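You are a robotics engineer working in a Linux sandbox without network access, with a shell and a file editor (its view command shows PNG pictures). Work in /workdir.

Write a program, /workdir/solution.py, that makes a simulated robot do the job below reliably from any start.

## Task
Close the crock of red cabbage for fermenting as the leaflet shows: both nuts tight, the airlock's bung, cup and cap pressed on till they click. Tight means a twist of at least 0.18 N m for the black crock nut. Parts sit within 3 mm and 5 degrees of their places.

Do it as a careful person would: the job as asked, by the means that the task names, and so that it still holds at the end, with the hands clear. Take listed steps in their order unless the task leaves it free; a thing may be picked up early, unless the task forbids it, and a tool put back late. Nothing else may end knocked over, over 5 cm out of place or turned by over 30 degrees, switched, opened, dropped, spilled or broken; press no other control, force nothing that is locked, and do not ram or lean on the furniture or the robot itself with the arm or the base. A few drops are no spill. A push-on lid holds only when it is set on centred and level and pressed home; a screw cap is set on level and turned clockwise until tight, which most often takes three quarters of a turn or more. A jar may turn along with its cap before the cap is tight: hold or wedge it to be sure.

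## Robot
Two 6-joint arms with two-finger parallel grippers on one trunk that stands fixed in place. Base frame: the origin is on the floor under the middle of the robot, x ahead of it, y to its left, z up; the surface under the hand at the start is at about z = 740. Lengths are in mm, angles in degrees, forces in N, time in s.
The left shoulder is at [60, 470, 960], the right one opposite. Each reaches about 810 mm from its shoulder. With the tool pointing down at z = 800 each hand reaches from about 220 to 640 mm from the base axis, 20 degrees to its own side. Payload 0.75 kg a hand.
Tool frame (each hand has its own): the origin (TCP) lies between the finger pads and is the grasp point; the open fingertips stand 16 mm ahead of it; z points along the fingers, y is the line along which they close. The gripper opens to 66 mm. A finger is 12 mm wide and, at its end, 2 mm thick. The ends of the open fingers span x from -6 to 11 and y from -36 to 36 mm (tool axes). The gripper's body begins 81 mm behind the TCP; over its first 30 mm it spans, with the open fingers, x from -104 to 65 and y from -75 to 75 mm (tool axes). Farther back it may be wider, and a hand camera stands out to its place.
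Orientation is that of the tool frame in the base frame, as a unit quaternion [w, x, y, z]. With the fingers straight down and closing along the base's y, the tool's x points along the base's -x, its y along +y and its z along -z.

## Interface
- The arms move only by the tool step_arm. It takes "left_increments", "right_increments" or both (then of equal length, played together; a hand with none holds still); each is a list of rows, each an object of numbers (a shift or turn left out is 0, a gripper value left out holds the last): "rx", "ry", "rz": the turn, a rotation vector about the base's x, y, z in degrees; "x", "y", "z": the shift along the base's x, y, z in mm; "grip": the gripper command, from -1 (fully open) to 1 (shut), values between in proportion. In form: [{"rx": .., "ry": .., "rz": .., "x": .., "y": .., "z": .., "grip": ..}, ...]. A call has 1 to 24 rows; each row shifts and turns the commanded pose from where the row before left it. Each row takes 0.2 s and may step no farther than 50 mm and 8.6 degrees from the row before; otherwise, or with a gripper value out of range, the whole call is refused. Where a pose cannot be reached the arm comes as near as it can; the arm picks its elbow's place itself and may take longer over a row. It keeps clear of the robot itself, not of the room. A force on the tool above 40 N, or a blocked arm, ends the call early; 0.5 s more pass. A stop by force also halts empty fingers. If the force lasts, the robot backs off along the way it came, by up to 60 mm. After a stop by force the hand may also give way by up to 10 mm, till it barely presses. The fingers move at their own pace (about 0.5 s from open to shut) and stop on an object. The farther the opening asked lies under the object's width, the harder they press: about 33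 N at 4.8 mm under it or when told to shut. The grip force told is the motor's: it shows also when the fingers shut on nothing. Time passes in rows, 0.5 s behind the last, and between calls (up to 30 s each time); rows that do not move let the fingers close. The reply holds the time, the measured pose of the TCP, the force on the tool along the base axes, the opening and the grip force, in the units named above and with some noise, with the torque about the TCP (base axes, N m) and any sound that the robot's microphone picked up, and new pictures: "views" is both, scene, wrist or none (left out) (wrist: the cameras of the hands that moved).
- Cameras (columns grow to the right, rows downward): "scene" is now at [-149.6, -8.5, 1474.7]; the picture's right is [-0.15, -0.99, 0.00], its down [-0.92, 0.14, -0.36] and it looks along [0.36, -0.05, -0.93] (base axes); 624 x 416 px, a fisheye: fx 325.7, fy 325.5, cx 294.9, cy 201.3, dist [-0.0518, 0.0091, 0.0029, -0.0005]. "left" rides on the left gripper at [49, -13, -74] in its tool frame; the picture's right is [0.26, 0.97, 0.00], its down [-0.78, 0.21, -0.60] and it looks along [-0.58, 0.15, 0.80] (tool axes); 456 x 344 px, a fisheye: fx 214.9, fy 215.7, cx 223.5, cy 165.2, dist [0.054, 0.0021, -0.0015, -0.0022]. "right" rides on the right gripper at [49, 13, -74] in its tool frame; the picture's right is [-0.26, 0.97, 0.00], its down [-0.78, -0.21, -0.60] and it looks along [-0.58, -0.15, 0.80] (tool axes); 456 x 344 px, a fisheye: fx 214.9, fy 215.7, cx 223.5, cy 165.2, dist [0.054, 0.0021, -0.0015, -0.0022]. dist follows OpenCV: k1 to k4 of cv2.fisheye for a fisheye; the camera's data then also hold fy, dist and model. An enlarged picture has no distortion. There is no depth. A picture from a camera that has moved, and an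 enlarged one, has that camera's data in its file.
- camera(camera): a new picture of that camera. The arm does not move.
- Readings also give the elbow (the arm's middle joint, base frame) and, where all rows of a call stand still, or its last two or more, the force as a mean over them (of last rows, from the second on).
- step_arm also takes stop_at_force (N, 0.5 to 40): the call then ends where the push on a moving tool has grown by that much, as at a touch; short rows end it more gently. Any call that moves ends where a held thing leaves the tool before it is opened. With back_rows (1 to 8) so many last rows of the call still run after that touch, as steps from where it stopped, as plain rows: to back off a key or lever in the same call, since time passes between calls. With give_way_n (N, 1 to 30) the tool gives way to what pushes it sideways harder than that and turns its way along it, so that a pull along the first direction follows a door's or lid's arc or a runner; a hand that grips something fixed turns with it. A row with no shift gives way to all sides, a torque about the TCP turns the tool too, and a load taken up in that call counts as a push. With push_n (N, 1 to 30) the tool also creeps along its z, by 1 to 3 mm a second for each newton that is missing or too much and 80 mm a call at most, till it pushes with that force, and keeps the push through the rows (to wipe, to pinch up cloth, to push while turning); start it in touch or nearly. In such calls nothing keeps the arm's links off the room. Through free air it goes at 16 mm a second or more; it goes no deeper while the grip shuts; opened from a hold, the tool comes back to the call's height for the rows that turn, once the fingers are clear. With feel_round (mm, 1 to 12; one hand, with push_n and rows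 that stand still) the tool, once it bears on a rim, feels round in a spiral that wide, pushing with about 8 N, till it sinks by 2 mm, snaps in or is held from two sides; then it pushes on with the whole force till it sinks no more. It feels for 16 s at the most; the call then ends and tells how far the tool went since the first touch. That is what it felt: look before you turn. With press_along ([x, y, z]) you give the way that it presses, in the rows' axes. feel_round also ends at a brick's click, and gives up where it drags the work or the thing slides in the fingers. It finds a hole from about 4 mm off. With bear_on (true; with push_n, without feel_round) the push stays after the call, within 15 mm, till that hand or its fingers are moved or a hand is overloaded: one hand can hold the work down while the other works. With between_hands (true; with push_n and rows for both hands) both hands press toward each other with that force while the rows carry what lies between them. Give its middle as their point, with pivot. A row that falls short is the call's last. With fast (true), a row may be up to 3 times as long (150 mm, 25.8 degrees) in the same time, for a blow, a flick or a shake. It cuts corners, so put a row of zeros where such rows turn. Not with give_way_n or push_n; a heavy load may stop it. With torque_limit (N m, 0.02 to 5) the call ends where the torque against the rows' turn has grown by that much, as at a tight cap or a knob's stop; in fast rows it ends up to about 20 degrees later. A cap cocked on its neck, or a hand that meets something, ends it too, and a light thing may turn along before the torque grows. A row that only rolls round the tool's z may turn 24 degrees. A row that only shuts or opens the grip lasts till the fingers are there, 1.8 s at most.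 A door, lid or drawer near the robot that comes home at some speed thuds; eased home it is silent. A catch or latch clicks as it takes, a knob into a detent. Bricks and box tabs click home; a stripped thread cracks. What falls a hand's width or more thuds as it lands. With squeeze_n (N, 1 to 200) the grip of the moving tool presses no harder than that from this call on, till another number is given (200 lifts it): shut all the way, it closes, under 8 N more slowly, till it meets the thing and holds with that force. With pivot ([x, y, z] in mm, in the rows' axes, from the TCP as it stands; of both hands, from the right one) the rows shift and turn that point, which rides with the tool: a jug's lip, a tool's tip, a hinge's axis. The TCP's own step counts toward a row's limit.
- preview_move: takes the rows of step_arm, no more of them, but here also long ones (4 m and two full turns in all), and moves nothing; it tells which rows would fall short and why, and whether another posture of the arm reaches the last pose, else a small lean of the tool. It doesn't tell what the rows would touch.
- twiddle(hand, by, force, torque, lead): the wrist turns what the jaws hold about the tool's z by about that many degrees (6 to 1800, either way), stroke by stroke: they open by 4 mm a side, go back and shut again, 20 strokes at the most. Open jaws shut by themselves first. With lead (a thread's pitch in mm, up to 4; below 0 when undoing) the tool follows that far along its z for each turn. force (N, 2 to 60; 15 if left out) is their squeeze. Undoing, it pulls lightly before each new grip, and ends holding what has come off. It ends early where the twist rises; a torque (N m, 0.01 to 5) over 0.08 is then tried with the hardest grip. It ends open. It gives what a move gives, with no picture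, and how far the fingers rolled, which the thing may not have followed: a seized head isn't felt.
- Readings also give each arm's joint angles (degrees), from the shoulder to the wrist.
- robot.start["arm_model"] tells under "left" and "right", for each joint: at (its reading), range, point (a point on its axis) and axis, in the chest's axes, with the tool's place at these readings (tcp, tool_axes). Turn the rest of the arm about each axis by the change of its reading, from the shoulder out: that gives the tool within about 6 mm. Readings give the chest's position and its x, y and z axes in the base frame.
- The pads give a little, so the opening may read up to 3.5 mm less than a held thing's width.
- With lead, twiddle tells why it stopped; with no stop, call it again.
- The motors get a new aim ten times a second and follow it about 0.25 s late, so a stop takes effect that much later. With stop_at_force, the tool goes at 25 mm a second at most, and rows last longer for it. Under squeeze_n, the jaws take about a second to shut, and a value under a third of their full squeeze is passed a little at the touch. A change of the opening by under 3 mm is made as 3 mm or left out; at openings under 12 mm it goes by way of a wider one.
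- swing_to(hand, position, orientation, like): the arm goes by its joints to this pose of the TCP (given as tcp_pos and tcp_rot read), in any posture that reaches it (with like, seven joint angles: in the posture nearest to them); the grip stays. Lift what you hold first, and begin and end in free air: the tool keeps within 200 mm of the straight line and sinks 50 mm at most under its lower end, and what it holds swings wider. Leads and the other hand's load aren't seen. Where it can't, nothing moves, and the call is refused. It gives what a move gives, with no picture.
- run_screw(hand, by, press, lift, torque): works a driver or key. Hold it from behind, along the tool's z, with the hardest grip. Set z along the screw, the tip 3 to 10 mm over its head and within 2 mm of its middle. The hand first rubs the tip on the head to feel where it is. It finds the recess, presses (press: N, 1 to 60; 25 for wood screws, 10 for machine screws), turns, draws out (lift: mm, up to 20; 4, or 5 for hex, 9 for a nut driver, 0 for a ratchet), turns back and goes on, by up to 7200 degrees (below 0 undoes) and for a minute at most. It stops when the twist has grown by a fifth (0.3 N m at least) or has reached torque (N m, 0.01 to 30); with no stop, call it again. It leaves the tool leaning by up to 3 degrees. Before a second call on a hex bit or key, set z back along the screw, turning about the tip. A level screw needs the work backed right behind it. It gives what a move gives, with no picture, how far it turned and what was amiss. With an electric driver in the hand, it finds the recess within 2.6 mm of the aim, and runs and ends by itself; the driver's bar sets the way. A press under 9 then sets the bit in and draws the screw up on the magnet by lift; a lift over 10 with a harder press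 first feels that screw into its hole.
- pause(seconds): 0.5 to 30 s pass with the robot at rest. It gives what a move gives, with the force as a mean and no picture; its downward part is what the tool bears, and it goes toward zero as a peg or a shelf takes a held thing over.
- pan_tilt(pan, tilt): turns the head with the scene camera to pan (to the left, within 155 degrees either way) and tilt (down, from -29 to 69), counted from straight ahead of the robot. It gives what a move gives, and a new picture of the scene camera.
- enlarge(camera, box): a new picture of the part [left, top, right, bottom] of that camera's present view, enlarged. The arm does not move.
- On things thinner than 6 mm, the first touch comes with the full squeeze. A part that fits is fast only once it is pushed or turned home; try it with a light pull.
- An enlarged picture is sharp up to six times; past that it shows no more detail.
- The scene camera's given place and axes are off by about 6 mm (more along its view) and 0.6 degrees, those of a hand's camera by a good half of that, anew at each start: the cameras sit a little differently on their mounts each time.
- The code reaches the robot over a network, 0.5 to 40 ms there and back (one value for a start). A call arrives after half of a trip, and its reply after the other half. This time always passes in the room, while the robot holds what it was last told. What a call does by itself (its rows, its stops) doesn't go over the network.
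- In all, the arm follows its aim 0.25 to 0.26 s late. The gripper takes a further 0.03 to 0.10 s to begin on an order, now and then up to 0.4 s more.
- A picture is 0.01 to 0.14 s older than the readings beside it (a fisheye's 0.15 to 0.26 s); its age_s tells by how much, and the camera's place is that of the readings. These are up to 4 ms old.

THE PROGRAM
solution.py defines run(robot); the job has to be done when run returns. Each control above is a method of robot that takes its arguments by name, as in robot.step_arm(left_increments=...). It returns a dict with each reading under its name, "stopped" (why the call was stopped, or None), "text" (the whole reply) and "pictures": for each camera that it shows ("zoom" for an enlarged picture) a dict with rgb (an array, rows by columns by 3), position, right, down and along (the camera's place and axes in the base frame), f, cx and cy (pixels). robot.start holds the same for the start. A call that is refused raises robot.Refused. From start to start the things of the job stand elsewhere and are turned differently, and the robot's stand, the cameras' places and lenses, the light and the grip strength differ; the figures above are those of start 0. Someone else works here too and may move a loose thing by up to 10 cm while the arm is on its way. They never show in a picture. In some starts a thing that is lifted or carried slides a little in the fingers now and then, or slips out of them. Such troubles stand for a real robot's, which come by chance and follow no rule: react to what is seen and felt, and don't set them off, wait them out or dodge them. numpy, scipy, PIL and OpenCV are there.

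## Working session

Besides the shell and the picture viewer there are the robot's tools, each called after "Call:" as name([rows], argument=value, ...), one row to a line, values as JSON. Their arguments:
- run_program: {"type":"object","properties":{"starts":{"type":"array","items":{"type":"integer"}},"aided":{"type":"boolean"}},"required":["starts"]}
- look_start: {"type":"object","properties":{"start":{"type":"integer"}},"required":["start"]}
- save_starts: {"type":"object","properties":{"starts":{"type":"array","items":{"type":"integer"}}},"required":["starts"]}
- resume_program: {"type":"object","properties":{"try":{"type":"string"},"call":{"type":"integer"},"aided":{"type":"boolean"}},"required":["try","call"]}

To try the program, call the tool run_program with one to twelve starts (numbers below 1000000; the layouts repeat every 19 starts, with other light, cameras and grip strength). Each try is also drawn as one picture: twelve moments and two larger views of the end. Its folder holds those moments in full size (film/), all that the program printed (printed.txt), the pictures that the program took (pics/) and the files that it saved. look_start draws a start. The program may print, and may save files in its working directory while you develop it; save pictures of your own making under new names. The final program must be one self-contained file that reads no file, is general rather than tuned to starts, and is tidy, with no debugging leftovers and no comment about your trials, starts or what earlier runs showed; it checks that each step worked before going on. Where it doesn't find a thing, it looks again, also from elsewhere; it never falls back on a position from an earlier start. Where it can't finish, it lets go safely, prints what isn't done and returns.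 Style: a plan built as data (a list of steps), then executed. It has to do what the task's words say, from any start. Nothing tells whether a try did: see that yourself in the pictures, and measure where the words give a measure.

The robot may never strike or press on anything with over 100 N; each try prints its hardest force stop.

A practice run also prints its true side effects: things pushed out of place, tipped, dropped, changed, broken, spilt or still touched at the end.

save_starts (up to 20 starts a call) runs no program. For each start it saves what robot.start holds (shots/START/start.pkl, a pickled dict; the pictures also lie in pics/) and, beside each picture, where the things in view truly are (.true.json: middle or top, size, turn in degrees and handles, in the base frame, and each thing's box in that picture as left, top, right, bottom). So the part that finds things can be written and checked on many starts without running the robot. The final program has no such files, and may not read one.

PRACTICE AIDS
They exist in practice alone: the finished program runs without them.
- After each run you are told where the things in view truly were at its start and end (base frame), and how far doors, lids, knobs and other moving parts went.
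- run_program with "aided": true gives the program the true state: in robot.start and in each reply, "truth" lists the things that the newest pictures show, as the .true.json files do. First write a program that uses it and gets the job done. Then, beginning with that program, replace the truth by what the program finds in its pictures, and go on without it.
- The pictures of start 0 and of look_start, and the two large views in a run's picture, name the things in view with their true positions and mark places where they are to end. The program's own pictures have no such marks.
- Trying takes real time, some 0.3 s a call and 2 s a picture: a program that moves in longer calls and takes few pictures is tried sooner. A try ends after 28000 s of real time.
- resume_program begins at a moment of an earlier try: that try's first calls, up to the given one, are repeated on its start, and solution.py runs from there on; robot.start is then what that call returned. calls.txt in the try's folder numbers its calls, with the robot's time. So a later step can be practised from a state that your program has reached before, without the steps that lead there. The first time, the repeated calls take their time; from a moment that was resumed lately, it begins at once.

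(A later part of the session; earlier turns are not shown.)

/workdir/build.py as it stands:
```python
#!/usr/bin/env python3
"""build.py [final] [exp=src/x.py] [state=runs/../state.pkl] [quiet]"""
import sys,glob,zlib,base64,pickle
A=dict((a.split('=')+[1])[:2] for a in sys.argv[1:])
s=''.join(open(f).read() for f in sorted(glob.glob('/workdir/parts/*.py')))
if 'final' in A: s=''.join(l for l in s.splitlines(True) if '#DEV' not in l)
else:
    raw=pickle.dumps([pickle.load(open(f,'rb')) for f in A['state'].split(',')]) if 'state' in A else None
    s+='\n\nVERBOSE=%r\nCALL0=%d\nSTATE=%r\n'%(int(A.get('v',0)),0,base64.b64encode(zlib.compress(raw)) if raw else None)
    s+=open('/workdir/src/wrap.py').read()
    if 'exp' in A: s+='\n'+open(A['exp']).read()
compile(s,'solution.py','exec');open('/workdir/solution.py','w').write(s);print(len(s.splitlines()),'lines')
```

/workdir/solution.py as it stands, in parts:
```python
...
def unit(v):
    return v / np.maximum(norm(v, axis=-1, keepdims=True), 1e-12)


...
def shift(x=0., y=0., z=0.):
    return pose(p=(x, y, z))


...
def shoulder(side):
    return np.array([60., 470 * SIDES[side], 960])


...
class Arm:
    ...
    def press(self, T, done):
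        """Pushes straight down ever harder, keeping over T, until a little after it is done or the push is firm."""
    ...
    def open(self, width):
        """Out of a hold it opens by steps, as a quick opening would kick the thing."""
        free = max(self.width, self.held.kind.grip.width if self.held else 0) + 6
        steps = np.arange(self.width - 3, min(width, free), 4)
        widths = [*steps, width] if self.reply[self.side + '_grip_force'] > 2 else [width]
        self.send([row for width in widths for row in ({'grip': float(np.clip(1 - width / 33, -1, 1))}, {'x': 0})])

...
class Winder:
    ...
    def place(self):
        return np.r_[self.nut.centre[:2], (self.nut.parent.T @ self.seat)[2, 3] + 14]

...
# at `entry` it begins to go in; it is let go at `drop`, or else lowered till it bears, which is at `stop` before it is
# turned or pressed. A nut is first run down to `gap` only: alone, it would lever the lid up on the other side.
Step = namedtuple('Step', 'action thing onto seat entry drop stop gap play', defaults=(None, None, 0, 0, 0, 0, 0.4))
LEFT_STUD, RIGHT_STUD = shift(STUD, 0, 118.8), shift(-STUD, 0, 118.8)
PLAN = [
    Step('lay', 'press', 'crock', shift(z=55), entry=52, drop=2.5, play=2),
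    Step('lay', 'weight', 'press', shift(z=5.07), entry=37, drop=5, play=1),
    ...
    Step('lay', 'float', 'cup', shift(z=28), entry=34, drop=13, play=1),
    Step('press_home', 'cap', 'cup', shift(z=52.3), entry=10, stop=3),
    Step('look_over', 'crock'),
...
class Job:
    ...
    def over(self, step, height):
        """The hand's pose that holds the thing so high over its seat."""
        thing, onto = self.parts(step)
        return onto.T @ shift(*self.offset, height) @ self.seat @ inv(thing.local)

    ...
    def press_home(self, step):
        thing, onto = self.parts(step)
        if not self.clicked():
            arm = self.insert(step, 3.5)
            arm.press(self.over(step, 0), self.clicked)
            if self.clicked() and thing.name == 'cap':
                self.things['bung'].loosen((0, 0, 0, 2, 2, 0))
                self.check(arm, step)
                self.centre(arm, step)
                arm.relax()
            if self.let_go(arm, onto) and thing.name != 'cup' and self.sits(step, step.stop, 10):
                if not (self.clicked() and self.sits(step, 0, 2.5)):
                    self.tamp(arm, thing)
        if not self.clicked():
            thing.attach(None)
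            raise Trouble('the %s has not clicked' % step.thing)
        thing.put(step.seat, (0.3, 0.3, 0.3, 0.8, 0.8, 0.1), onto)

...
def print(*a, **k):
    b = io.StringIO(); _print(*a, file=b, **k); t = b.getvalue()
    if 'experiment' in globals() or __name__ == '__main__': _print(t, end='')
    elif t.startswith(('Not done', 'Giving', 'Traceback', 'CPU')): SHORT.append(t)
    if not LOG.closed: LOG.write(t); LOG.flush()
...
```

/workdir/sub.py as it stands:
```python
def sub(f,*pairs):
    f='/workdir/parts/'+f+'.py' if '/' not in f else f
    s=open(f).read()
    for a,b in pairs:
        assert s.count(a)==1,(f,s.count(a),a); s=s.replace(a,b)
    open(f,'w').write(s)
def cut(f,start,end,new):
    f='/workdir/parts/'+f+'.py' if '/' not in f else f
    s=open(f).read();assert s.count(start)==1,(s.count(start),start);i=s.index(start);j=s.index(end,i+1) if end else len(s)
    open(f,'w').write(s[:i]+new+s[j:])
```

```bash
cd /workdir && cat > tmp/e4.py <<'E'
from sub import *
sub('h_work',("""the lid up on the other side.
Step = namedtuple('Step', 'action thing onto seat entry drop stop gap play', defaults=(None, None, 0, 0, 0, 0, 0.4))
""","""the lid up on the other side.
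# A pushing arm draws in toward its shoulder, so what can lean is pressed with an aim `beyond` its place.
Step = namedtuple('Step', 'action thing onto seat entry drop stop gap beyond play',
                  defaults=(None, None, 0, 0, 0, 0, 0, 0.4))
"""),("entry=10, stop=3)","entry=10, stop=3, beyond=1)"),
("""            arm.press(self.over(step, 0), self.clicked)
""","""            outward = unit((onto.centre - shoulder(arm.side))[:2])
            arm.press(shift(*step.beyond * outward) @ self.over(step, 0), self.clicked)
"""))
E
./py tmp/e4.py; python3 build.py final; diff old/final_055.py solution.py; grep -n -A3 "^def shift\|^def shoulder\|^def unit" solution.py; awk 'length>120' solution.py | wc -l; python3 -m pyflakes solution.py 2>&1 | head; cp solution.py old/final_058.py; cp -r parts old/parts_058
```

```text
1951 lines
1525c1525,1527
< Step = namedtuple('Step', 'action thing onto seat entry drop stop gap play', defaults=(None, None, 0, 0, 0, 0, 0.4))
---
> # A pushing arm draws in toward its shoulder, so what can lean is pressed with an aim `beyond` its place.
> Step = namedtuple('Step', 'action thing onto seat entry drop stop gap beyond play',
>                   defaults=(None, None, 0, 0, 0, 0, 0, 0.4))
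1540c1542
<     Step('press_home', 'cap', 'cup', shift(z=52.3), entry=10, stop=3),
---
>     Step('press_home', 'cap', 'cup', shift(z=52.3), entry=10, stop=3, beyond=1),
1798a1801
>         crock = self.things['crock']
1800,1801c1803,1805
<             aside = (self.things['crock'].T - arm.held.T)[:2, 3]
<             if norm(aside) < 1:
---
>             off_axis = carry(inv(crock.T), arm.held.centre)[:2]
>             aside = -crock.T[:2, :2] @ off_axis
>             if norm(aside) < 0.9:
1805a1810,1815
>     def clear_rim(self, arm, step):
>         """Sees that the fingertips are above what takes the thing: opened inside, they would take hold of it."""
>         gap = carry(arm.T, Hand(arm.width).corners)[:, 2].min() - cloud_of([self.things[step.onto]])[:, 2].max()
>         if gap < 0.5:
>             arm.rise(5 - gap, 2)
> 
1826a1837,1838
>         elif step.thing == 'float':
>             self.clear_rim(arm, step)
1853c1865,1866
<             arm.press(self.over(step, 0), self.clicked)
---
>             outward = unit((onto.centre - shoulder(arm.side))[:2])
>             arm.press(shift(*step.beyond * outward) @ self.over(step, 0), self.clicked)
28:def unit(v):
29-    return v / np.maximum(norm(v, axis=-1, keepdims=True), 1e-12)
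30-
31-
--
38:def shift(x=0., y=0., z=0.):
39-    return pose(p=(x, y, z))
40-
41-
--
100:def shoulder(side):
101-    return np.array([60., 470 * SIDES[side], 960])
102-
103-
0
python3.13: No module named pyflakes
```

Call:
run_program(starts=[1083,1084,1085,1086,1087,1088,1089,1090,1091,1092,1093,1094])

```text
start 1083: the program ran to its end; ended at 1850 s after 1422 calls; force stops 0; side effects: none; picture: runs/058_start1083/film.png
truly, at the start (base frame, mm): red cabbage crock middle [521.0, 12.0, 806.0], turned -88.0 degrees; cabbage press middle [389.0, 269.0, 761.0], turned 71.0 degrees; crock weight middle [375.0, 140.0, 752.0], turned 174.0 degrees; crock gasket middle [558.0, 252.0, 744.0], turned -90.0 degrees; crock lid middle [566.0, -229.0, 754.0], turned 4.0 degrees; airlock float middle [303.0, -204.0, 759.0], turned 47.0 degrees; black crock nut middle [372.0, 35.0, 749.0], turned -126.0 degrees; black crock nut middle [336.0, -29.0, 749.0], turned 49.0 degrees; airlock bung middle [400.0, -36.0, 752.0], turned 125.0 degrees; airlock cup middle [317.0, -104.0, 760.0], turned -44.0 degrees; airlock cap middle [342.0, -296.0, 750.0], turned 82.0 degrees; airlock holder middle [360.0, -125.0, 750.0], turned -90.0 degrees; fermenting crock leaflet middle [748.0, 29.0, 943.0], turned -91.0 degrees
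truly, at the end (base frame, mm): red cabbage crock middle [519.0, 12.0, 806.0], turned -89.0 degrees; cabbage press middle [519.0, 12.0, 816.0], turned -7.0 degrees; crock weight middle [518.0, 12.0, 812.0], turned -135.0 degrees; crock gasket middle [519.0, 12.0, 844.0], turned -50.0 degrees; crock lid middle [520.0, 12.0, 863.0], turned 91.0 degrees; airlock float middle [519.0, 10.0, 921.0], turned -147.0 degrees; black crock nut middle [517.0, 107.0, 868.0], turned 170.0 degrees; black crock nut middle [522.0, -83.0, 868.0], turned -10.0 degrees; airlock bung middle [520.0, 12.0, 878.0], turned 112.0 degrees; airlock cup middle [519.0, 12.0, 905.0], turned -124.0 degrees; airlock cap middle [518.0, 12.0, 936.0], turned 8.0 degrees
truly, parts that move: light switch rocker turns from -7 (shut) to 7 (open) degrees: 7 at the start, 7 to 7 on the way, 7 at the end
The left nut is tight at 0.49 N m
The right nut is tight at 0.60 N m
The left nut is tight at 0.55 N m

start 1084: the program ran to its end; ended at 1971 s after 1536 calls; force stops 0; side effects: none; picture: runs/058_start1084/film.png
truly, at the start (base frame, mm): red cabbage crock middle [528.0, 43.0, 806.0], turned -96.0 degrees; cabbage press middle [394.0, 275.0, 761.0], turned -85.0 degrees; crock weight middle [377.0, 144.0, 752.0], turned -22.0 degrees; crock gasket middle [558.0, 252.0, 744.0], turned -90.0 degrees; crock lid middle [543.0, -192.0, 754.0], turned -5.0 degrees; airlock float middle [335.0, -1.0, 759.0], turned 63.0 degrees; black crock nut middle [362.0, 71.0, 749.0], turned -161.0 degrees; black crock nut middle [308.0, 103.0, 749.0], turned -103.0 degrees; airlock bung middle [372.0, -65.0, 752.0], turned 36.0 degrees; airlock cup middle [335.0, -210.0, 760.0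], turned -102.0 degrees; airlock cap middle [345.0, -258.0, 750.0], turned 72.0 degrees; airlock holder middle [331.0, -133.0, 750.0], turned -93.0 degrees; fermenting crock leaflet middle [739.0, 24.0, 943.0], turned -90.0 degrees
truly, at the end (base frame, mm): red cabbage crock middle [530.0, 41.0, 806.0], turned -97.0 degrees; cabbage press middle [530.0, 41.0, 816.0], turned -165.0 degrees; crock weight middle [530.0, 42.0, 812.0], turned -72.0 degrees; crock gasket middle [530.0, 41.0, 844.0], turned -64.0 degrees; crock lid middle [531.0, 42.0, 863.0], turned 83.0 degrees; airlock float middle [529.0, 41.0, 921.0], turned 40.0 degrees; black crock nut middle [542.0, 135.0, 868.0], turned 114.0 degrees; black crock nut middle [519.0, -53.0, 868.0], turned -132.0 degrees; airlock bung middle [530.0, 42.0, 878.0], turned 41.0 degrees; airlock cup middle [529.0, 41.0, 905.0], turned -24.0 degrees; airlock cap middle [528.0, 40.0, 936.0], turned -18.0 degrees
truly, parts that move: light switch rocker turns from -7 (shut) to 7 (open) degrees: 7 at the start, 7 to 7 on the way, 7 at the end
The left nut is tight at 0.38 N m
The right nut is tight at 0.32 N m
The left nut is tight at 0.46 N m

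start 1085: the program ran to its end; ended at 1987 s after 1557 calls; force stops 0; side effects: none; picture: runs/058_start1085/film.png
truly, at the start (base frame, mm): red cabbage crock middle [581.0, 195.0, 806.0], turned -94.0 degrees; cabbage press middle [419.0, 440.0, 761.0], turned -87.0 degrees; crock weight middle [396.0, 302.0, 752.0], turned 23.0 degrees; crock gasket middle [607.0, 418.0, 744.0], turned -95.0 degrees; crock lid middle [613.0, -81.0, 754.0], turned 2.0 degrees; airlock float middle [363.0, -59.0, 759.0], turned 89.0 degrees; black crock nut middle [434.0, 134.0, 749.0], turned 21.0 degrees; black crock nut middle [362.0, 173.0, 749.0], turned 169.0 degrees; airlock bung middle [565.0, 43.0, 752.0], turned 179.0 degrees; airlock cup middle [431.0, -35.0, 760.0], turned 4.0 degrees; airlock cap middle [384.0, -130.0, 750.0], turned -118.0 degrees; airlock holder middle [410.0, 25.0, 750.0], turned -90.0 degrees
truly, at the end (base frame, mm): red cabbage crock middle [575.0, 194.0, 806.0], turned -96.0 degrees; cabbage press middle [574.0, 194.0, 816.0], turned -58.0 degrees; crock weight middle [576.0, 194.0, 812.0], turned 77.0 degrees; crock gasket middle [575.0, 195.0, 844.0], turned -65.0 degrees; crock lid middle [574.0, 194.0, 863.0], turned 83.0 degrees; airlock float middle [574.0, 192.0, 920.0], turned 119.0 degrees; black crock nut middle [564.0, 100.0, 868.0], turned -94.0 degrees; black crock nut middle [585.0, 289.0, 868.0], turned 103.0 degrees; airlock bung middle [574.0, 194.0, 877.0], turned 144.0 degrees; airlock cup middle [573.0, 194.0, 904.0], turned 90.0 degrees; airlock cap middle [573.0, 194.0, 936.0], turned -97.0 degrees
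truly, parts that move: light switch rocker turns from -7 (shut) to 7 (open) degrees: 7 at the start, 7 to 7 on the way, 7 at the end
The left nut is tight at 0.44 N m
The right nut is tight at 0.36 N m
The left nut is tight at 0.55 N m

start 1086: the program ran to its end; ended at 1722 s after 1408 calls; force stops 0; side effects: none; picture: runs/058_start1086/film.png
truly, at the start (base frame, mm): red cabbage crock middle [475.0, 70.0, 806.0], turned -90.0 degrees; cabbage press middle [298.0, 314.0, 761.0], turned -91.0 degrees; crock weight middle [321.0, 197.0, 752.0], turned -70.0 degrees; crock gasket middle [502.0, 302.0, 744.0], turned 51.0 degrees; crock lid middle [513.0, -156.0, 754.0], turned 2.0 degrees; airlock float middle [362.0, -68.0, 759.0], turned 119.0 degrees; black crock nut middle [286.0, 86.0, 749.0], turned -68.0 degrees; black crock nut middle [357.0, 27.0, 749.0], turned -15.0 degrees; airlock bung middle [345.0, 99.0, 752.0], turned -121.0 degrees; airlock cup middle [282.0, -151.0, 760.0], turned 141.0 degrees; airlock cap middle [316.0, -211.0, 750.0], turned -20.0 degrees; airlock holder middle [297.0, -58.0, 750.0], turned -82.0 degrees
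truly, at the end (base frame, mm): red cabbage crock middle [478.0, 64.0, 806.0], turned -88.0 degrees; cabbage press middle [478.0, 64.0, 816.0], turned -38.0 degrees; crock weight middle [478.0, 65.0, 812.0], turned -7.0 degrees; crock gasket middle [476.0, 64.0, 844.0], turned -9.0 degrees; crock lid middle [478.0, 63.0, 863.0], turned 93.0 degrees; airlock float middle [478.0, 63.0, 920.0], turned 116.0 degrees; black crock nut middle [481.0, -31.0, 868.0], turned -120.0 degrees; black crock nut middle [474.0, 159.0, 868.0], turned -158.0 degrees; airlock bung middle [478.0, 64.0, 877.0], turned -169.0 degrees; airlock cup middle [478.0, 64.0, 904.0], turned 6.0 degrees; airlock cap middle [478.0, 64.0, 936.0], turned -107.0 degrees
truly, parts that move: light switch rocker turns from -7 (shut) to 7 (open) degrees: 7 at the start, 7 to 7 on the way, 7 at the end
The left nut is tight at 0.48 N m
The right nut is tight at 0.53 N m
The left nut is tight at 0.62 N m

start 1087: the program ran to its end; ended at 2004 s after 1594 calls; force stops 0; side effects: none; picture: runs/058_start1087/film.png
truly, at the start (base frame, mm): red cabbage crock middle [564.0, 79.0, 806.0], turned -92.0 degrees; cabbage press middle [417.0, 331.0, 761.0], turned -94.0 degrees; crock weight middle [410.0, 224.0, 752.0], turned -84.0 degrees; crock gasket middle [573.0, 295.0, 744.0], turned -88.0 degrees; crock lid middle [593.0, -152.0, 754.0], turned -3.0 degrees; airlock float middle [357.0, -134.0, 759.0], turned 122.0 degrees; black crock nut middle [405.0, 4.0, 749.0], turned 174.0 degrees; black crock nut middle [431.0, 94.0, 749.0], turned -82.0 degrees; airlock bung middle [442.0, -217.0, 752.0], turned 79.0 degrees; airlock cup middle [415.0, -88.0, 776.0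], turned -80.0 degrees; airlock cap middle [375.0, -213.0, 750.0], turned 30.0 degrees; airlock holder middle [415.0, -88.0, 750.0], turned -80.0 degrees
truly, at the end (base frame, mm): red cabbage crock middle [562.0, 74.0, 806.0], turned -93.0 degrees; cabbage press middle [561.0, 74.0, 816.0], turned -47.0 degrees; crock weight middle [561.0, 73.0, 812.0], turned -22.0 degrees; crock gasket middle [561.0, 72.0, 844.0], turned -155.0 degrees; crock lid middle [562.0, 75.0, 863.0], turned 87.0 degrees; airlock float middle [562.0, 74.0, 920.0], turned 139.0 degrees; black crock nut middle [557.0, -21.0, 868.0], turned 152.0 degrees; black crock nut middle [566.0, 169.0, 868.0], turned 160.0 degrees; airlock bung middle [562.0, 75.0, 877.0], turned 10.0 degrees; airlock cup middle [562.0, 75.0, 904.0], turned -60.0 degrees; airlock cap middle [562.0, 75.0, 936.0], turned 106.0 degrees
truly, parts that move: light switch rocker turns from -7 (shut) to 7 (open) degrees: 7 at the start, 7 to 7 on the way, 7 at the end
The left nut is tight at 0.48 N m
The right nut is tight at 0.25 N m
The left nut is tight at 0.67 N m

start 1088: the program ran to its end; ended at 1978 s after 1578 calls; force stops 0; side effects: none; picture: runs/058_start1088/film.png
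truly, at the start (base frame, mm): red cabbage crock middle [532.0, -47.0, 806.0], turned -88.0 degrees; cabbage press middle [392.0, 229.0, 761.0], turned 176.0 degrees; crock weight middle [369.0, 104.0, 752.0], turned -6.0 degrees; crock gasket middle [558.0, 202.0, 744.0], turned -90.0 degrees; crock lid middle [555.0, -276.0, 754.0], turned -3.0 degrees; airlock float middle [411.0, -259.0, 759.0], turned 10.0 degrees; black crock nut middle [383.0, -27.0, 749.0], turned -167.0 degrees; black crock nut middle [445.0, 127.0, 749.0], turned -118.0 degrees; airlock bung middle [322.0, 0.0, 752.0], turned 175.0 degrees; airlock cup middle [329.0, -192.0, 764.0], turned -120.0 degrees; airlock cap middle [345.0, -329.0, 750.0], turned -44.0 degrees; airlock holder middle [371.0, -180.0, 750.0], turned -74.0 degrees; fermenting crock leaflet middle [729.0, -30.0, 943.0], turned -90.0 degrees
truly, at the end (base frame, mm): red cabbage crock middle [534.0, -49.0, 806.0], turned -86.0 degrees; cabbage press middle [532.0, -49.0, 816.0], turned 95.0 degrees; crock weight middle [533.0, -49.0, 812.0], turned -13.0 degrees; crock gasket middle [533.0, -49.0, 844.0], turned -51.0 degrees; crock lid middle [534.0, -48.0, 863.0], turned 93.0 degrees; airlock float middle [532.0, -49.0, 920.0], turned -37.0 degrees; black crock nut middle [540.0, -144.0, 868.0], turned 172.0 degrees; black crock nut middle [528.0, 45.0, 868.0], turned 103.0 degrees; airlock bung middle [534.0, -49.0, 877.0], turned 116.0 degrees; airlock cup middle [533.0, -49.0, 904.0], turned 156.0 degrees; airlock cap middle [533.0, -50.0, 936.0], turned 120.0 degrees
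truly, parts that move: light switch rocker turns from -7 (shut) to 7 (open) degrees: 7 at the start, 7 to 7 on the way, 7 at the end
The left nut is tight at 0.30 N m
The right nut is tight at 0.40 N m
The left nut is tight at 0.61 N m

start 1089: the program ran to its end; ended at 1795 s after 1504 calls; force stops 0; side effects: none; picture: runs/058_start1089/film.png
truly, at the start (base frame, mm): red cabbage crock middle [473.0, 79.0, 806.0], turned -92.0 degrees; cabbage press middle [342.0, 331.0, 761.0], turned -88.0 degrees; crock weight middle [329.0, 195.0, 752.0], turned -45.0 degrees; crock gasket middle [519.0, 290.0, 744.0], turned -95.0 degrees; crock lid middle [497.0, -151.0, 754.0], turned -7.0 degrees; airlock float middle [349.0, -213.0, 759.0], turned -175.0 degrees; black crock nut middle [340.0, 115.0, 749.0], turned -4.0 degrees; black crock nut middle [265.0, -9.0, 749.0], turned 102.0 degrees; airlock bung middle [330.0, 30.0, 752.0], turned -169.0 degrees; airlock cup middle [315.0, -145.0, 776.0], turned -67.0 degrees; airlock cap middle [282.0, -221.0, 750.0], turned 83.0 degrees; airlock holder middle [315.0, -145.0, 750.0], turned -67.0 degrees; fermenting crock leaflet middle [678.0, 77.0, 943.0], turned -89.0 degrees
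truly, at the end (base frame, mm): red cabbage crock middle [475.0, 79.0, 806.0], turned -90.0 degrees; cabbage press middle [475.0, 80.0, 816.0], turned -167.0 degrees; crock weight middle [476.0, 79.0, 812.0], turned -70.0 degrees; crock gasket middle [474.0, 80.0, 844.0], turned -69.0 degrees; crock lid middle [476.0, 80.0, 863.0], turned 89.0 degrees; airlock float middle [474.0, 82.0, 920.0], turned 118.0 degrees; black crock nut middle [474.0, -16.0, 868.0], turned -79.0 degrees; black crock nut middle [476.0, 174.0, 868.0], turned -137.0 degrees; airlock bung middle [475.0, 80.0, 877.0], turned -155.0 degrees; airlock cup middle [475.0, 80.0, 904.0], turned -37.0 degrees; airlock cap middle [474.0, 80.0, 936.0], turned -3.0 degrees
truly, parts that move: light switch rocker turns from -7 (shut) to 7 (open) degrees: 7 at the start, 7 to 7 on the way, 7 at the end
The left nut is tight at 0.43 N m
The right nut is tight at 0.58 N m
The left nut is tight at 0.56 N m

start 1090: the program ran to its end; ended at 2066 s after 1703 calls; force stops 0; side effects: none; picture: runs/058_start1090/film.png
truly, at the start (base frame, mm): red cabbage crock middle [525.0, 20.0, 806.0], turned -90.0 degrees; cabbage press middle [376.0, 275.0, 761.0], turned -85.0 degrees; crock weight middle [380.0, 93.0, 752.0], turned -82.0 degrees; crock gasket middle [547.0, 261.0, 744.0], turned 90.0 degrees; crock lid middle [542.0, -216.0, 754.0], turned 1.0 degrees; airlock float middle [408.0, -61.0, 759.0], turned 178.0 degrees; black crock nut middle [293.0, 174.0, 749.0], turned -82.0 degrees; black crock nut middle [403.0, 159.0, 749.0], turned 155.0 degrees; airlock bung middle [374.0, 12.0, 752.0], turned 138.0 degrees; airlock cup middle [383.0, -134.0, 776.0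], turned -90.0 degrees; airlock cap middle [342.0, -241.0, 750.0], turned -128.0 degrees; airlock holder middle [383.0, -134.0, 750.0], turned -90.0 degrees; fermenting crock leaflet middle [746.0, 16.0, 943.0], turned -92.0 degrees
truly, at the end (base frame, mm): red cabbage crock middle [526.0, 13.0, 806.0], turned -85.0 degrees; cabbage press middle [526.0, 14.0, 816.0], turned -164.0 degrees; crock weight middle [526.0, 13.0, 812.0], turned -112.0 degrees; crock gasket middle [526.0, 14.0, 844.0], turned -164.0 degrees; crock lid middle [526.0, 14.0, 863.0], turned 95.0 degrees; airlock float middle [524.0, 13.0, 921.0], turned 173.0 degrees; black crock nut middle [517.0, 108.0, 868.0], turned -168.0 degrees; black crock nut middle [534.0, -82.0, 868.0], turned 70.0 degrees; airlock bung middle [525.0, 14.0, 878.0], turned 84.0 degrees; airlock cup middle [525.0, 14.0, 905.0], turned -80.0 degrees; airlock cap middle [524.0, 13.0, 936.0], turned 143.0 degrees
truly, parts that move: light switch rocker turns from -7 (shut) to 7 (open) degrees: 7 at the start, 7 to 7 on the way, 7 at the end
Trouble: the gasket is not where it was
The left nut is tight at 0.43 N m
The right nut is tight at 0.35 N m
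The left nut is tight at 0.59 N m

start 1091: the program ran to its end; ended at 2004 s after 1571 calls; force stops 0; side effects: none; picture: runs/058_start1091/film.png
truly, at the start (base frame, mm): red cabbage crock middle [516.0, 117.0, 806.0], turned -85.0 degrees; cabbage press middle [398.0, 383.0, 761.0], turned -98.0 degrees; crock weight middle [353.0, 236.0, 752.0], turned -16.0 degrees; crock gasket middle [558.0, 352.0, 744.0], turned -90.0 degrees; crock lid middle [550.0, -108.0, 754.0], turned -1.0 degrees; airlock float middle [307.0, 42.0, 759.0], turned 76.0 degrees; black crock nut middle [362.0, 55.0, 749.0], turned 83.0 degrees; black crock nut middle [360.0, 122.0, 749.0], turned 60.0 degrees; airlock bung middle [385.0, -117.0, 752.0], turned 15.0 degrees; airlock cup middle [315.0, -18.0, 764.0], turned -175.0 degrees; airlock cap middle [344.0, -193.0, 750.0], turned 78.0 degrees; airlock holder middle [360.0, -21.0, 750.0], turned -73.0 degrees; fermenting crock leaflet middle [732.0, 127.0, 943.0], turned -90.0 degrees
truly, at the end (base frame, mm): red cabbage crock middle [510.0, 118.0, 806.0], turned -90.0 degrees; cabbage press middle [510.0, 121.0, 816.0], turned -178.0 degrees; crock weight middle [509.0, 121.0, 812.0], turned 74.0 degrees; crock gasket middle [509.0, 119.0, 844.0], turned -64.0 degrees; crock lid middle [510.0, 119.0, 863.0], turned 90.0 degrees; airlock float middle [511.0, 119.0, 920.0], turned 121.0 degrees; black crock nut middle [510.0, 23.0, 868.0], turned -7.0 degrees; black crock nut middle [510.0, 213.0, 868.0], turned 16.0 degrees; airlock bung middle [510.0, 119.0, 877.0], turned 58.0 degrees; airlock cup middle [510.0, 119.0, 904.0], turned -148.0 degrees; airlock cap middle [510.0, 119.0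, 936.0], turned 139.0 degrees
truly, parts that move: light switch rocker turns from -7 (shut) to 7 (open) degrees: 7 at the start, 7 to 7 on the way, 7 at the end
Trouble: the press is not where it was
The left nut is tight at 0.42 N m
The right nut is tight at 0.59 N m
The left nut is tight at 0.54 N m

start 1092: the program ran to its end; ended at 1970 s after 1846 calls; force stops 0; side effects: none; picture: runs/058_start1092/film.png
truly, at the start (base frame, mm): red cabbage crock middle [469.0, 183.0, 806.0], turned 82.0 degrees; cabbage press middle [326.0, 436.0, 761.0], turned 176.0 degrees; crock weight middle [301.0, 319.0, 752.0], turned 2.0 degrees; crock gasket middle [494.0, 413.0, 744.0], turned -93.0 degrees; crock lid middle [490.0, -68.0, 754.0], turned -5.0 degrees; airlock float middle [280.0, -91.0, 759.0], turned -55.0 degrees; black crock nut middle [276.0, 117.0, 749.0], turned -105.0 degrees; black crock nut middle [303.0, -38.0, 749.0], turned -93.0 degrees; airlock bung middle [337.0, 128.0, 752.0], turned -60.0 degrees; airlock cup middle [298.0, 217.0, 760.0], turned 120.0 degrees; airlock cap middle [318.0, -148.0, 750.0], turned 97.0 degrees; fermenting crock leaflet middle [687.0, 177.0, 943.0], turned -92.0 degrees; airlock holder middle [310.0, 25.0, 750.0], turned -90.0 degrees
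truly, at the end (base frame, mm): red cabbage crock middle [468.0, 184.0, 806.0], turned 83.0 degrees; cabbage press middle [467.0, 183.0, 816.0], turned 156.0 degrees; crock weight middle [467.0, 184.0, 812.0], turned -2.0 degrees; crock gasket middle [468.0, 183.0, 844.0], turned -123.0 degrees; crock lid middle [468.0, 184.0, 863.0], turned -97.0 degrees; airlock float middle [468.0, 185.0, 920.0], turned 8.0 degrees; black crock nut middle [456.0, 89.0, 868.0], turned -51.0 degrees; black crock nut middle [479.0, 278.0, 868.0], turned 166.0 degrees; airlock bung middle [468.0, 184.0, 877.0], turned -75.0 degrees; airlock cup middle [468.0, 185.0, 904.0], turned -133.0 degrees; airlock cap middle [467.0, 185.0, 936.0], turned 115.0 degrees
truly, parts that move: light switch rocker turns from -7 (shut) to 7 (open) degrees: 7 at the start, 7 to 7 on the way, 7 at the end
The left nut is tight at 0.42 N m
The right nut is tight at 0.37 N m
The left nut is tight at 0.56 N m
Trouble: the cup does not go into its place
Trouble: the cup does not go into its place

start 1093: the program ran to its end; ended at 2014 s after 1610 calls; force stops 0; side effects: none; picture: runs/058_start1093/film.png
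truly, at the start (base frame, mm): red cabbage crock middle [525.0, 70.0, 806.0], turned -90.0 degrees; cabbage press middle [401.0, 327.0, 761.0], turned -90.0 degrees; crock weight middle [390.0, 135.0, 752.0], turned 18.0 degrees; crock gasket middle [558.0, 302.0, 744.0], turned -90.0 degrees; crock lid middle [539.0, -171.0, 754.0], turned -3.0 degrees; airlock float middle [339.0, 56.0, 759.0], turned -28.0 degrees; black crock nut middle [397.0, 218.0, 749.0], turned 72.0 degrees; black crock nut middle [324.0, 230.0, 749.0], turned 89.0 degrees; airlock bung middle [358.0, -10.0, 752.0], turned 147.0 degrees; airlock cup middle [301.0, -119.0, 761.0], turned -138.0 degrees; airlock cap middle [359.0, -227.0, 750.0], turned -139.0 degrees; airlock holder middle [349.0, -117.0, 750.0], turned -102.0 degrees
truly, at the end (base frame, mm): red cabbage crock middle [524.0, 63.0, 806.0], turned -91.0 degrees; cabbage press middle [525.0, 64.0, 816.0], turned -166.0 degrees; crock weight middle [525.0, 63.0, 812.0], turned -19.0 degrees; crock gasket middle [523.0, 64.0, 844.0], turned -50.0 degrees; crock lid middle [524.0, 64.0, 863.0], turned 90.0 degrees; airlock float middle [522.0, 64.0, 921.0], turned -48.0 degrees; black crock nut middle [523.0, -32.0, 868.0], turned -70.0 degrees; black crock nut middle [525.0, 158.0, 868.0], turned -34.0 degrees; airlock bung middle [524.0, 64.0, 878.0], turned 157.0 degrees; airlock cup middle [523.0, 64.0, 905.0], turned -157.0 degrees; airlock cap middle [523.0, 64.0, 937.0], turned 145.0 degrees
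truly, parts that move: light switch rocker turns from -7 (shut) to 7 (open) degrees: 7 at the start, 7 to 7 on the way, 7 at the end
Trouble: the left nut is not where it was
The left nut is tight at 0.49 N m
The right nut is tight at 0.53 N m
The left nut is tight at 0.35 N m

start 1094: the program ran to its end; ended at 1960 s after 1598 calls; force stops 0; side effects: none; picture: runs/058_start1094/film.png
truly, at the start (base frame, mm): red cabbage crock middle [529.0, -25.0, 806.0], turned -95.0 degrees; cabbage press middle [369.0, 197.0, 761.0], turned 56.0 degrees; crock weight middle [375.0, 73.0, 752.0], turned -92.0 degrees; crock gasket middle [561.0, 204.0, 744.0], turned -92.0 degrees; crock lid middle [542.0, -273.0, 754.0], turned -5.0 degrees; airlock float middle [312.0, -174.0, 759.0], turned -60.0 degrees; black crock nut middle [383.0, -210.0, 749.0], turned -94.0 degrees; black crock nut middle [336.0, 4.0, 749.0], turned 122.0 degrees; airlock bung middle [369.0, -65.0, 752.0], turned 177.0 degrees; airlock cup middle [373.0, -147.0, 776.0], turned -76.0 degrees; airlock cap middle [378.0, -310.0, 750.0], turned 12.0 degrees; airlock holder middle [373.0, -147.0, 750.0], turned -76.0 degrees; fermenting crock leaflet middle [729.0, -30.0, 943.0], turned -90.0 degrees
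truly, at the end (base frame, mm): red cabbage crock middle [529.0, -26.0, 806.0], turned -96.0 degrees; cabbage press middle [530.0, -25.0, 816.0], turned 124.0 degrees; crock weight middle [529.0, -25.0, 812.0], turned -78.0 degrees; crock gasket middle [529.0, -27.0, 844.0], turned -161.0 degrees; crock lid middle [528.0, -25.0, 863.0], turned 84.0 degrees; airlock float middle [528.0, -26.0, 920.0], turned 114.0 degrees; black crock nut middle [539.0, 68.0, 868.0], turned 33.0 degrees; black crock nut middle [519.0, -121.0, 868.0], turned 101.0 degrees; airlock bung middle [528.0, -25.0, 877.0], turned -125.0 degrees; airlock cup middle [528.0, -25.0, 904.0], turned -148.0 degrees; airlock cap middle [528.0, -25.0, 936.0], turned -137.0 degrees
truly, parts that move: light switch rocker turns from -7 (shut) to 7 (open) degrees: 7 at the start, 7 to 7 on the way, 7 at the end
Trouble: the right arm was stopped: stopped in row 8 (right hand): the held thing left the tool; the commanded pose is now the measured one
The left nut is tight at 0.49 N m
The right nut is tight at 0.57 N m
The left nut is tight at 0.51 N m
```

View /workdir/runs/058_start1092/film.png

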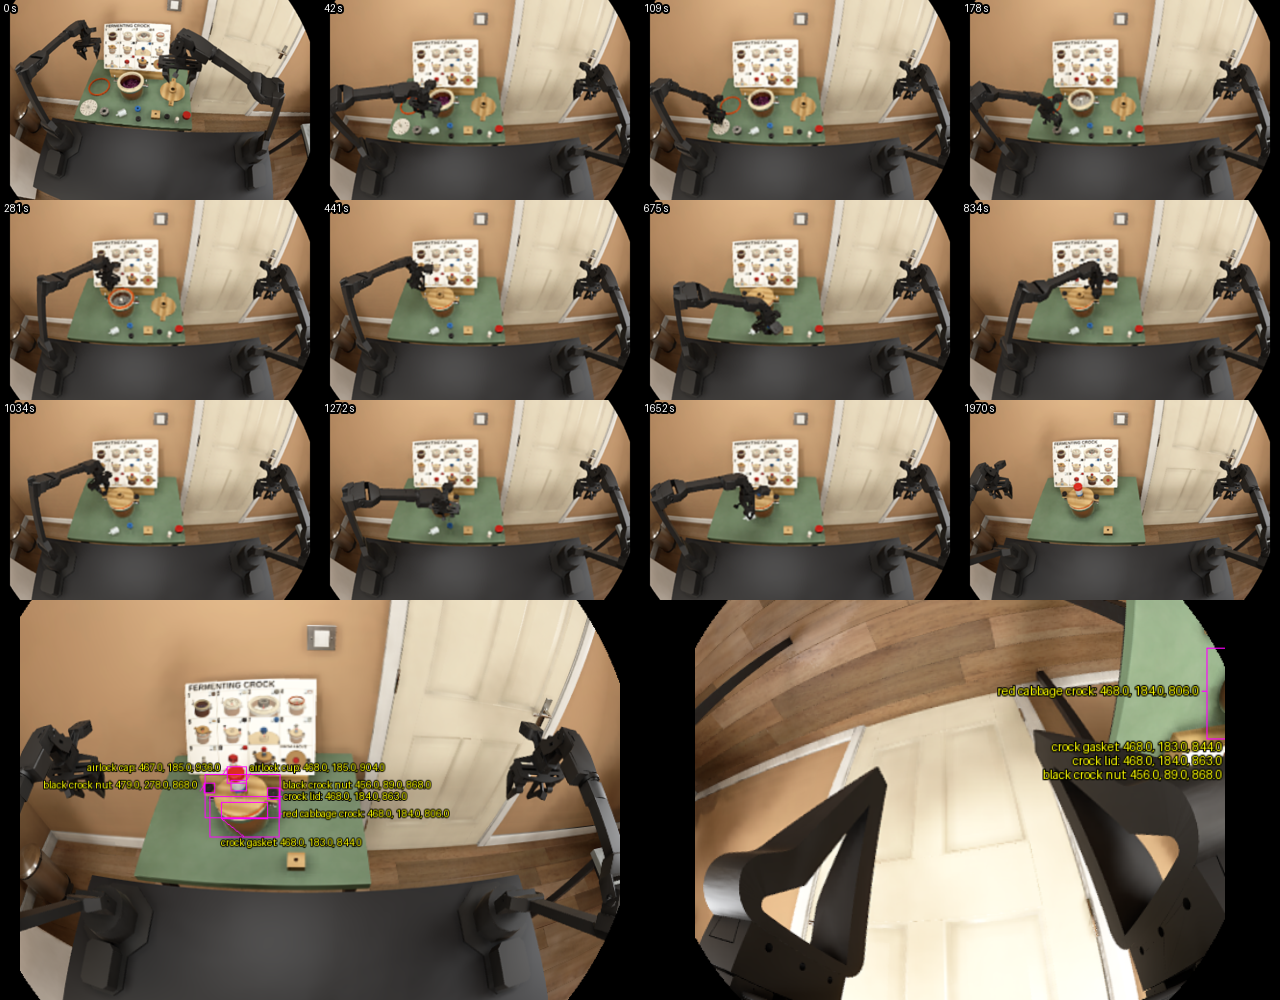

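View /workdir/runs/058_start1089/film.png

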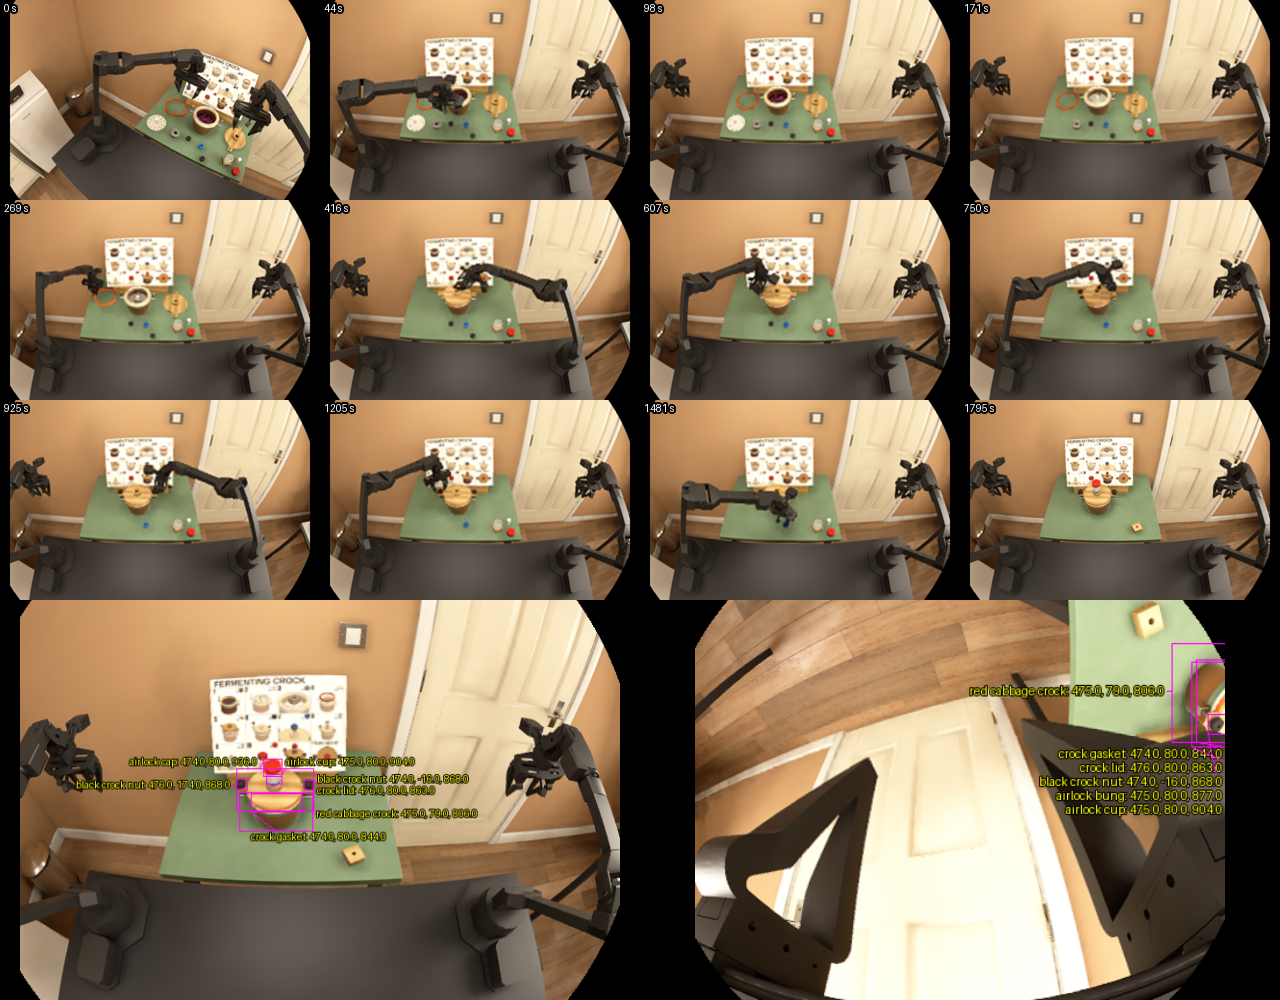

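```bash
cd /workdir; cmp solution.py old/final_058.py && cmp solution.py runs/058_start1094/solution.py && echo "solution.py is the file that was run"; grep -n "DEV\|open(\|pickle\|truth\|VERBOSE" solution.py | grep -v "\.open(\|def open"; grep -n "^import\|^from" solution.py; head -5 runs/058_start1094/calls.txt | cut -c1-160; grep -n -i "left the tool" runs/058_start1094/calls.txt | cut -c1-200
```

```text
solution.py is the file that was run
6:import re
7:from collections import namedtuple
8:from functools import partial
9:from itertools import product
11:import cv2
12:import numpy as np
13:from numpy.linalg import inv, norm
14:from scipy.interpolate import interp1d
15:from scipy.spatial import ConvexHull, cKDTree
16:from scipy.spatial.transform import Rotation
1 0.8 s swing_to
2 6.2 s step_arm
3 8.4 s step_arm
4 9.1 s swing_to
5 13.4 s step_arm
```

```bash
cd /workdir && cmp solution.py old/final_058.py && echo same && python3 -c "import ast;ast.parse(open('solution.py').read());print('parses')" && wc -l solution.py && grep -nE "open\(|truth|pickle|imwrite|\.save\(" solution.py | head; for s in 1090 1091 1092 1093 1094; do echo "== $s"; cat runs/058_start$s/printed.txt | head -40; done
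```

```text
same
parses
1951 solution.py
1247:    def open(self, width):
1258:            self.open(self.held.kind.grip.width + 5.5)
1260:            self.open(next((width for width in widths if Hand(width).room(self.T, cloud) > 2), self.width + 9))
1469:        arm.open(self.GAP)
1503:        arm.open(self.GAP)
1579:                arm.open(width)
1669:        arm.open(opening(grip))
1885:        arm.open(0)
== 1090
Trouble: the gasket is not where it was
The left nut is tight at 0.43 N m
The right nut is tight at 0.35 N m
The left nut is tight at 0.59 N m
== 1091
Trouble: the press is not where it was
The left nut is tight at 0.42 N m
The right nut is tight at 0.59 N m
The left nut is tight at 0.54 N m
== 1092
The left nut is tight at 0.42 N m
The right nut is tight at 0.37 N m
The left nut is tight at 0.56 N m
Trouble: the cup does not go into its place
Trouble: the cup does not go into its place
== 1093
Trouble: the left nut is not where it was
The left nut is tight at 0.49 N m
The right nut is tight at 0.53 N m
The left nut is tight at 0.35 N m
== 1094
Trouble: the right arm was stopped: stopped in row 8 (right hand): the held thing left the tool; the commanded pose is now the measured one
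The left nut is tight at 0.49 N m
The right nut is tight at 0.57 N m
The left nut is tight at 0.51 N m
```

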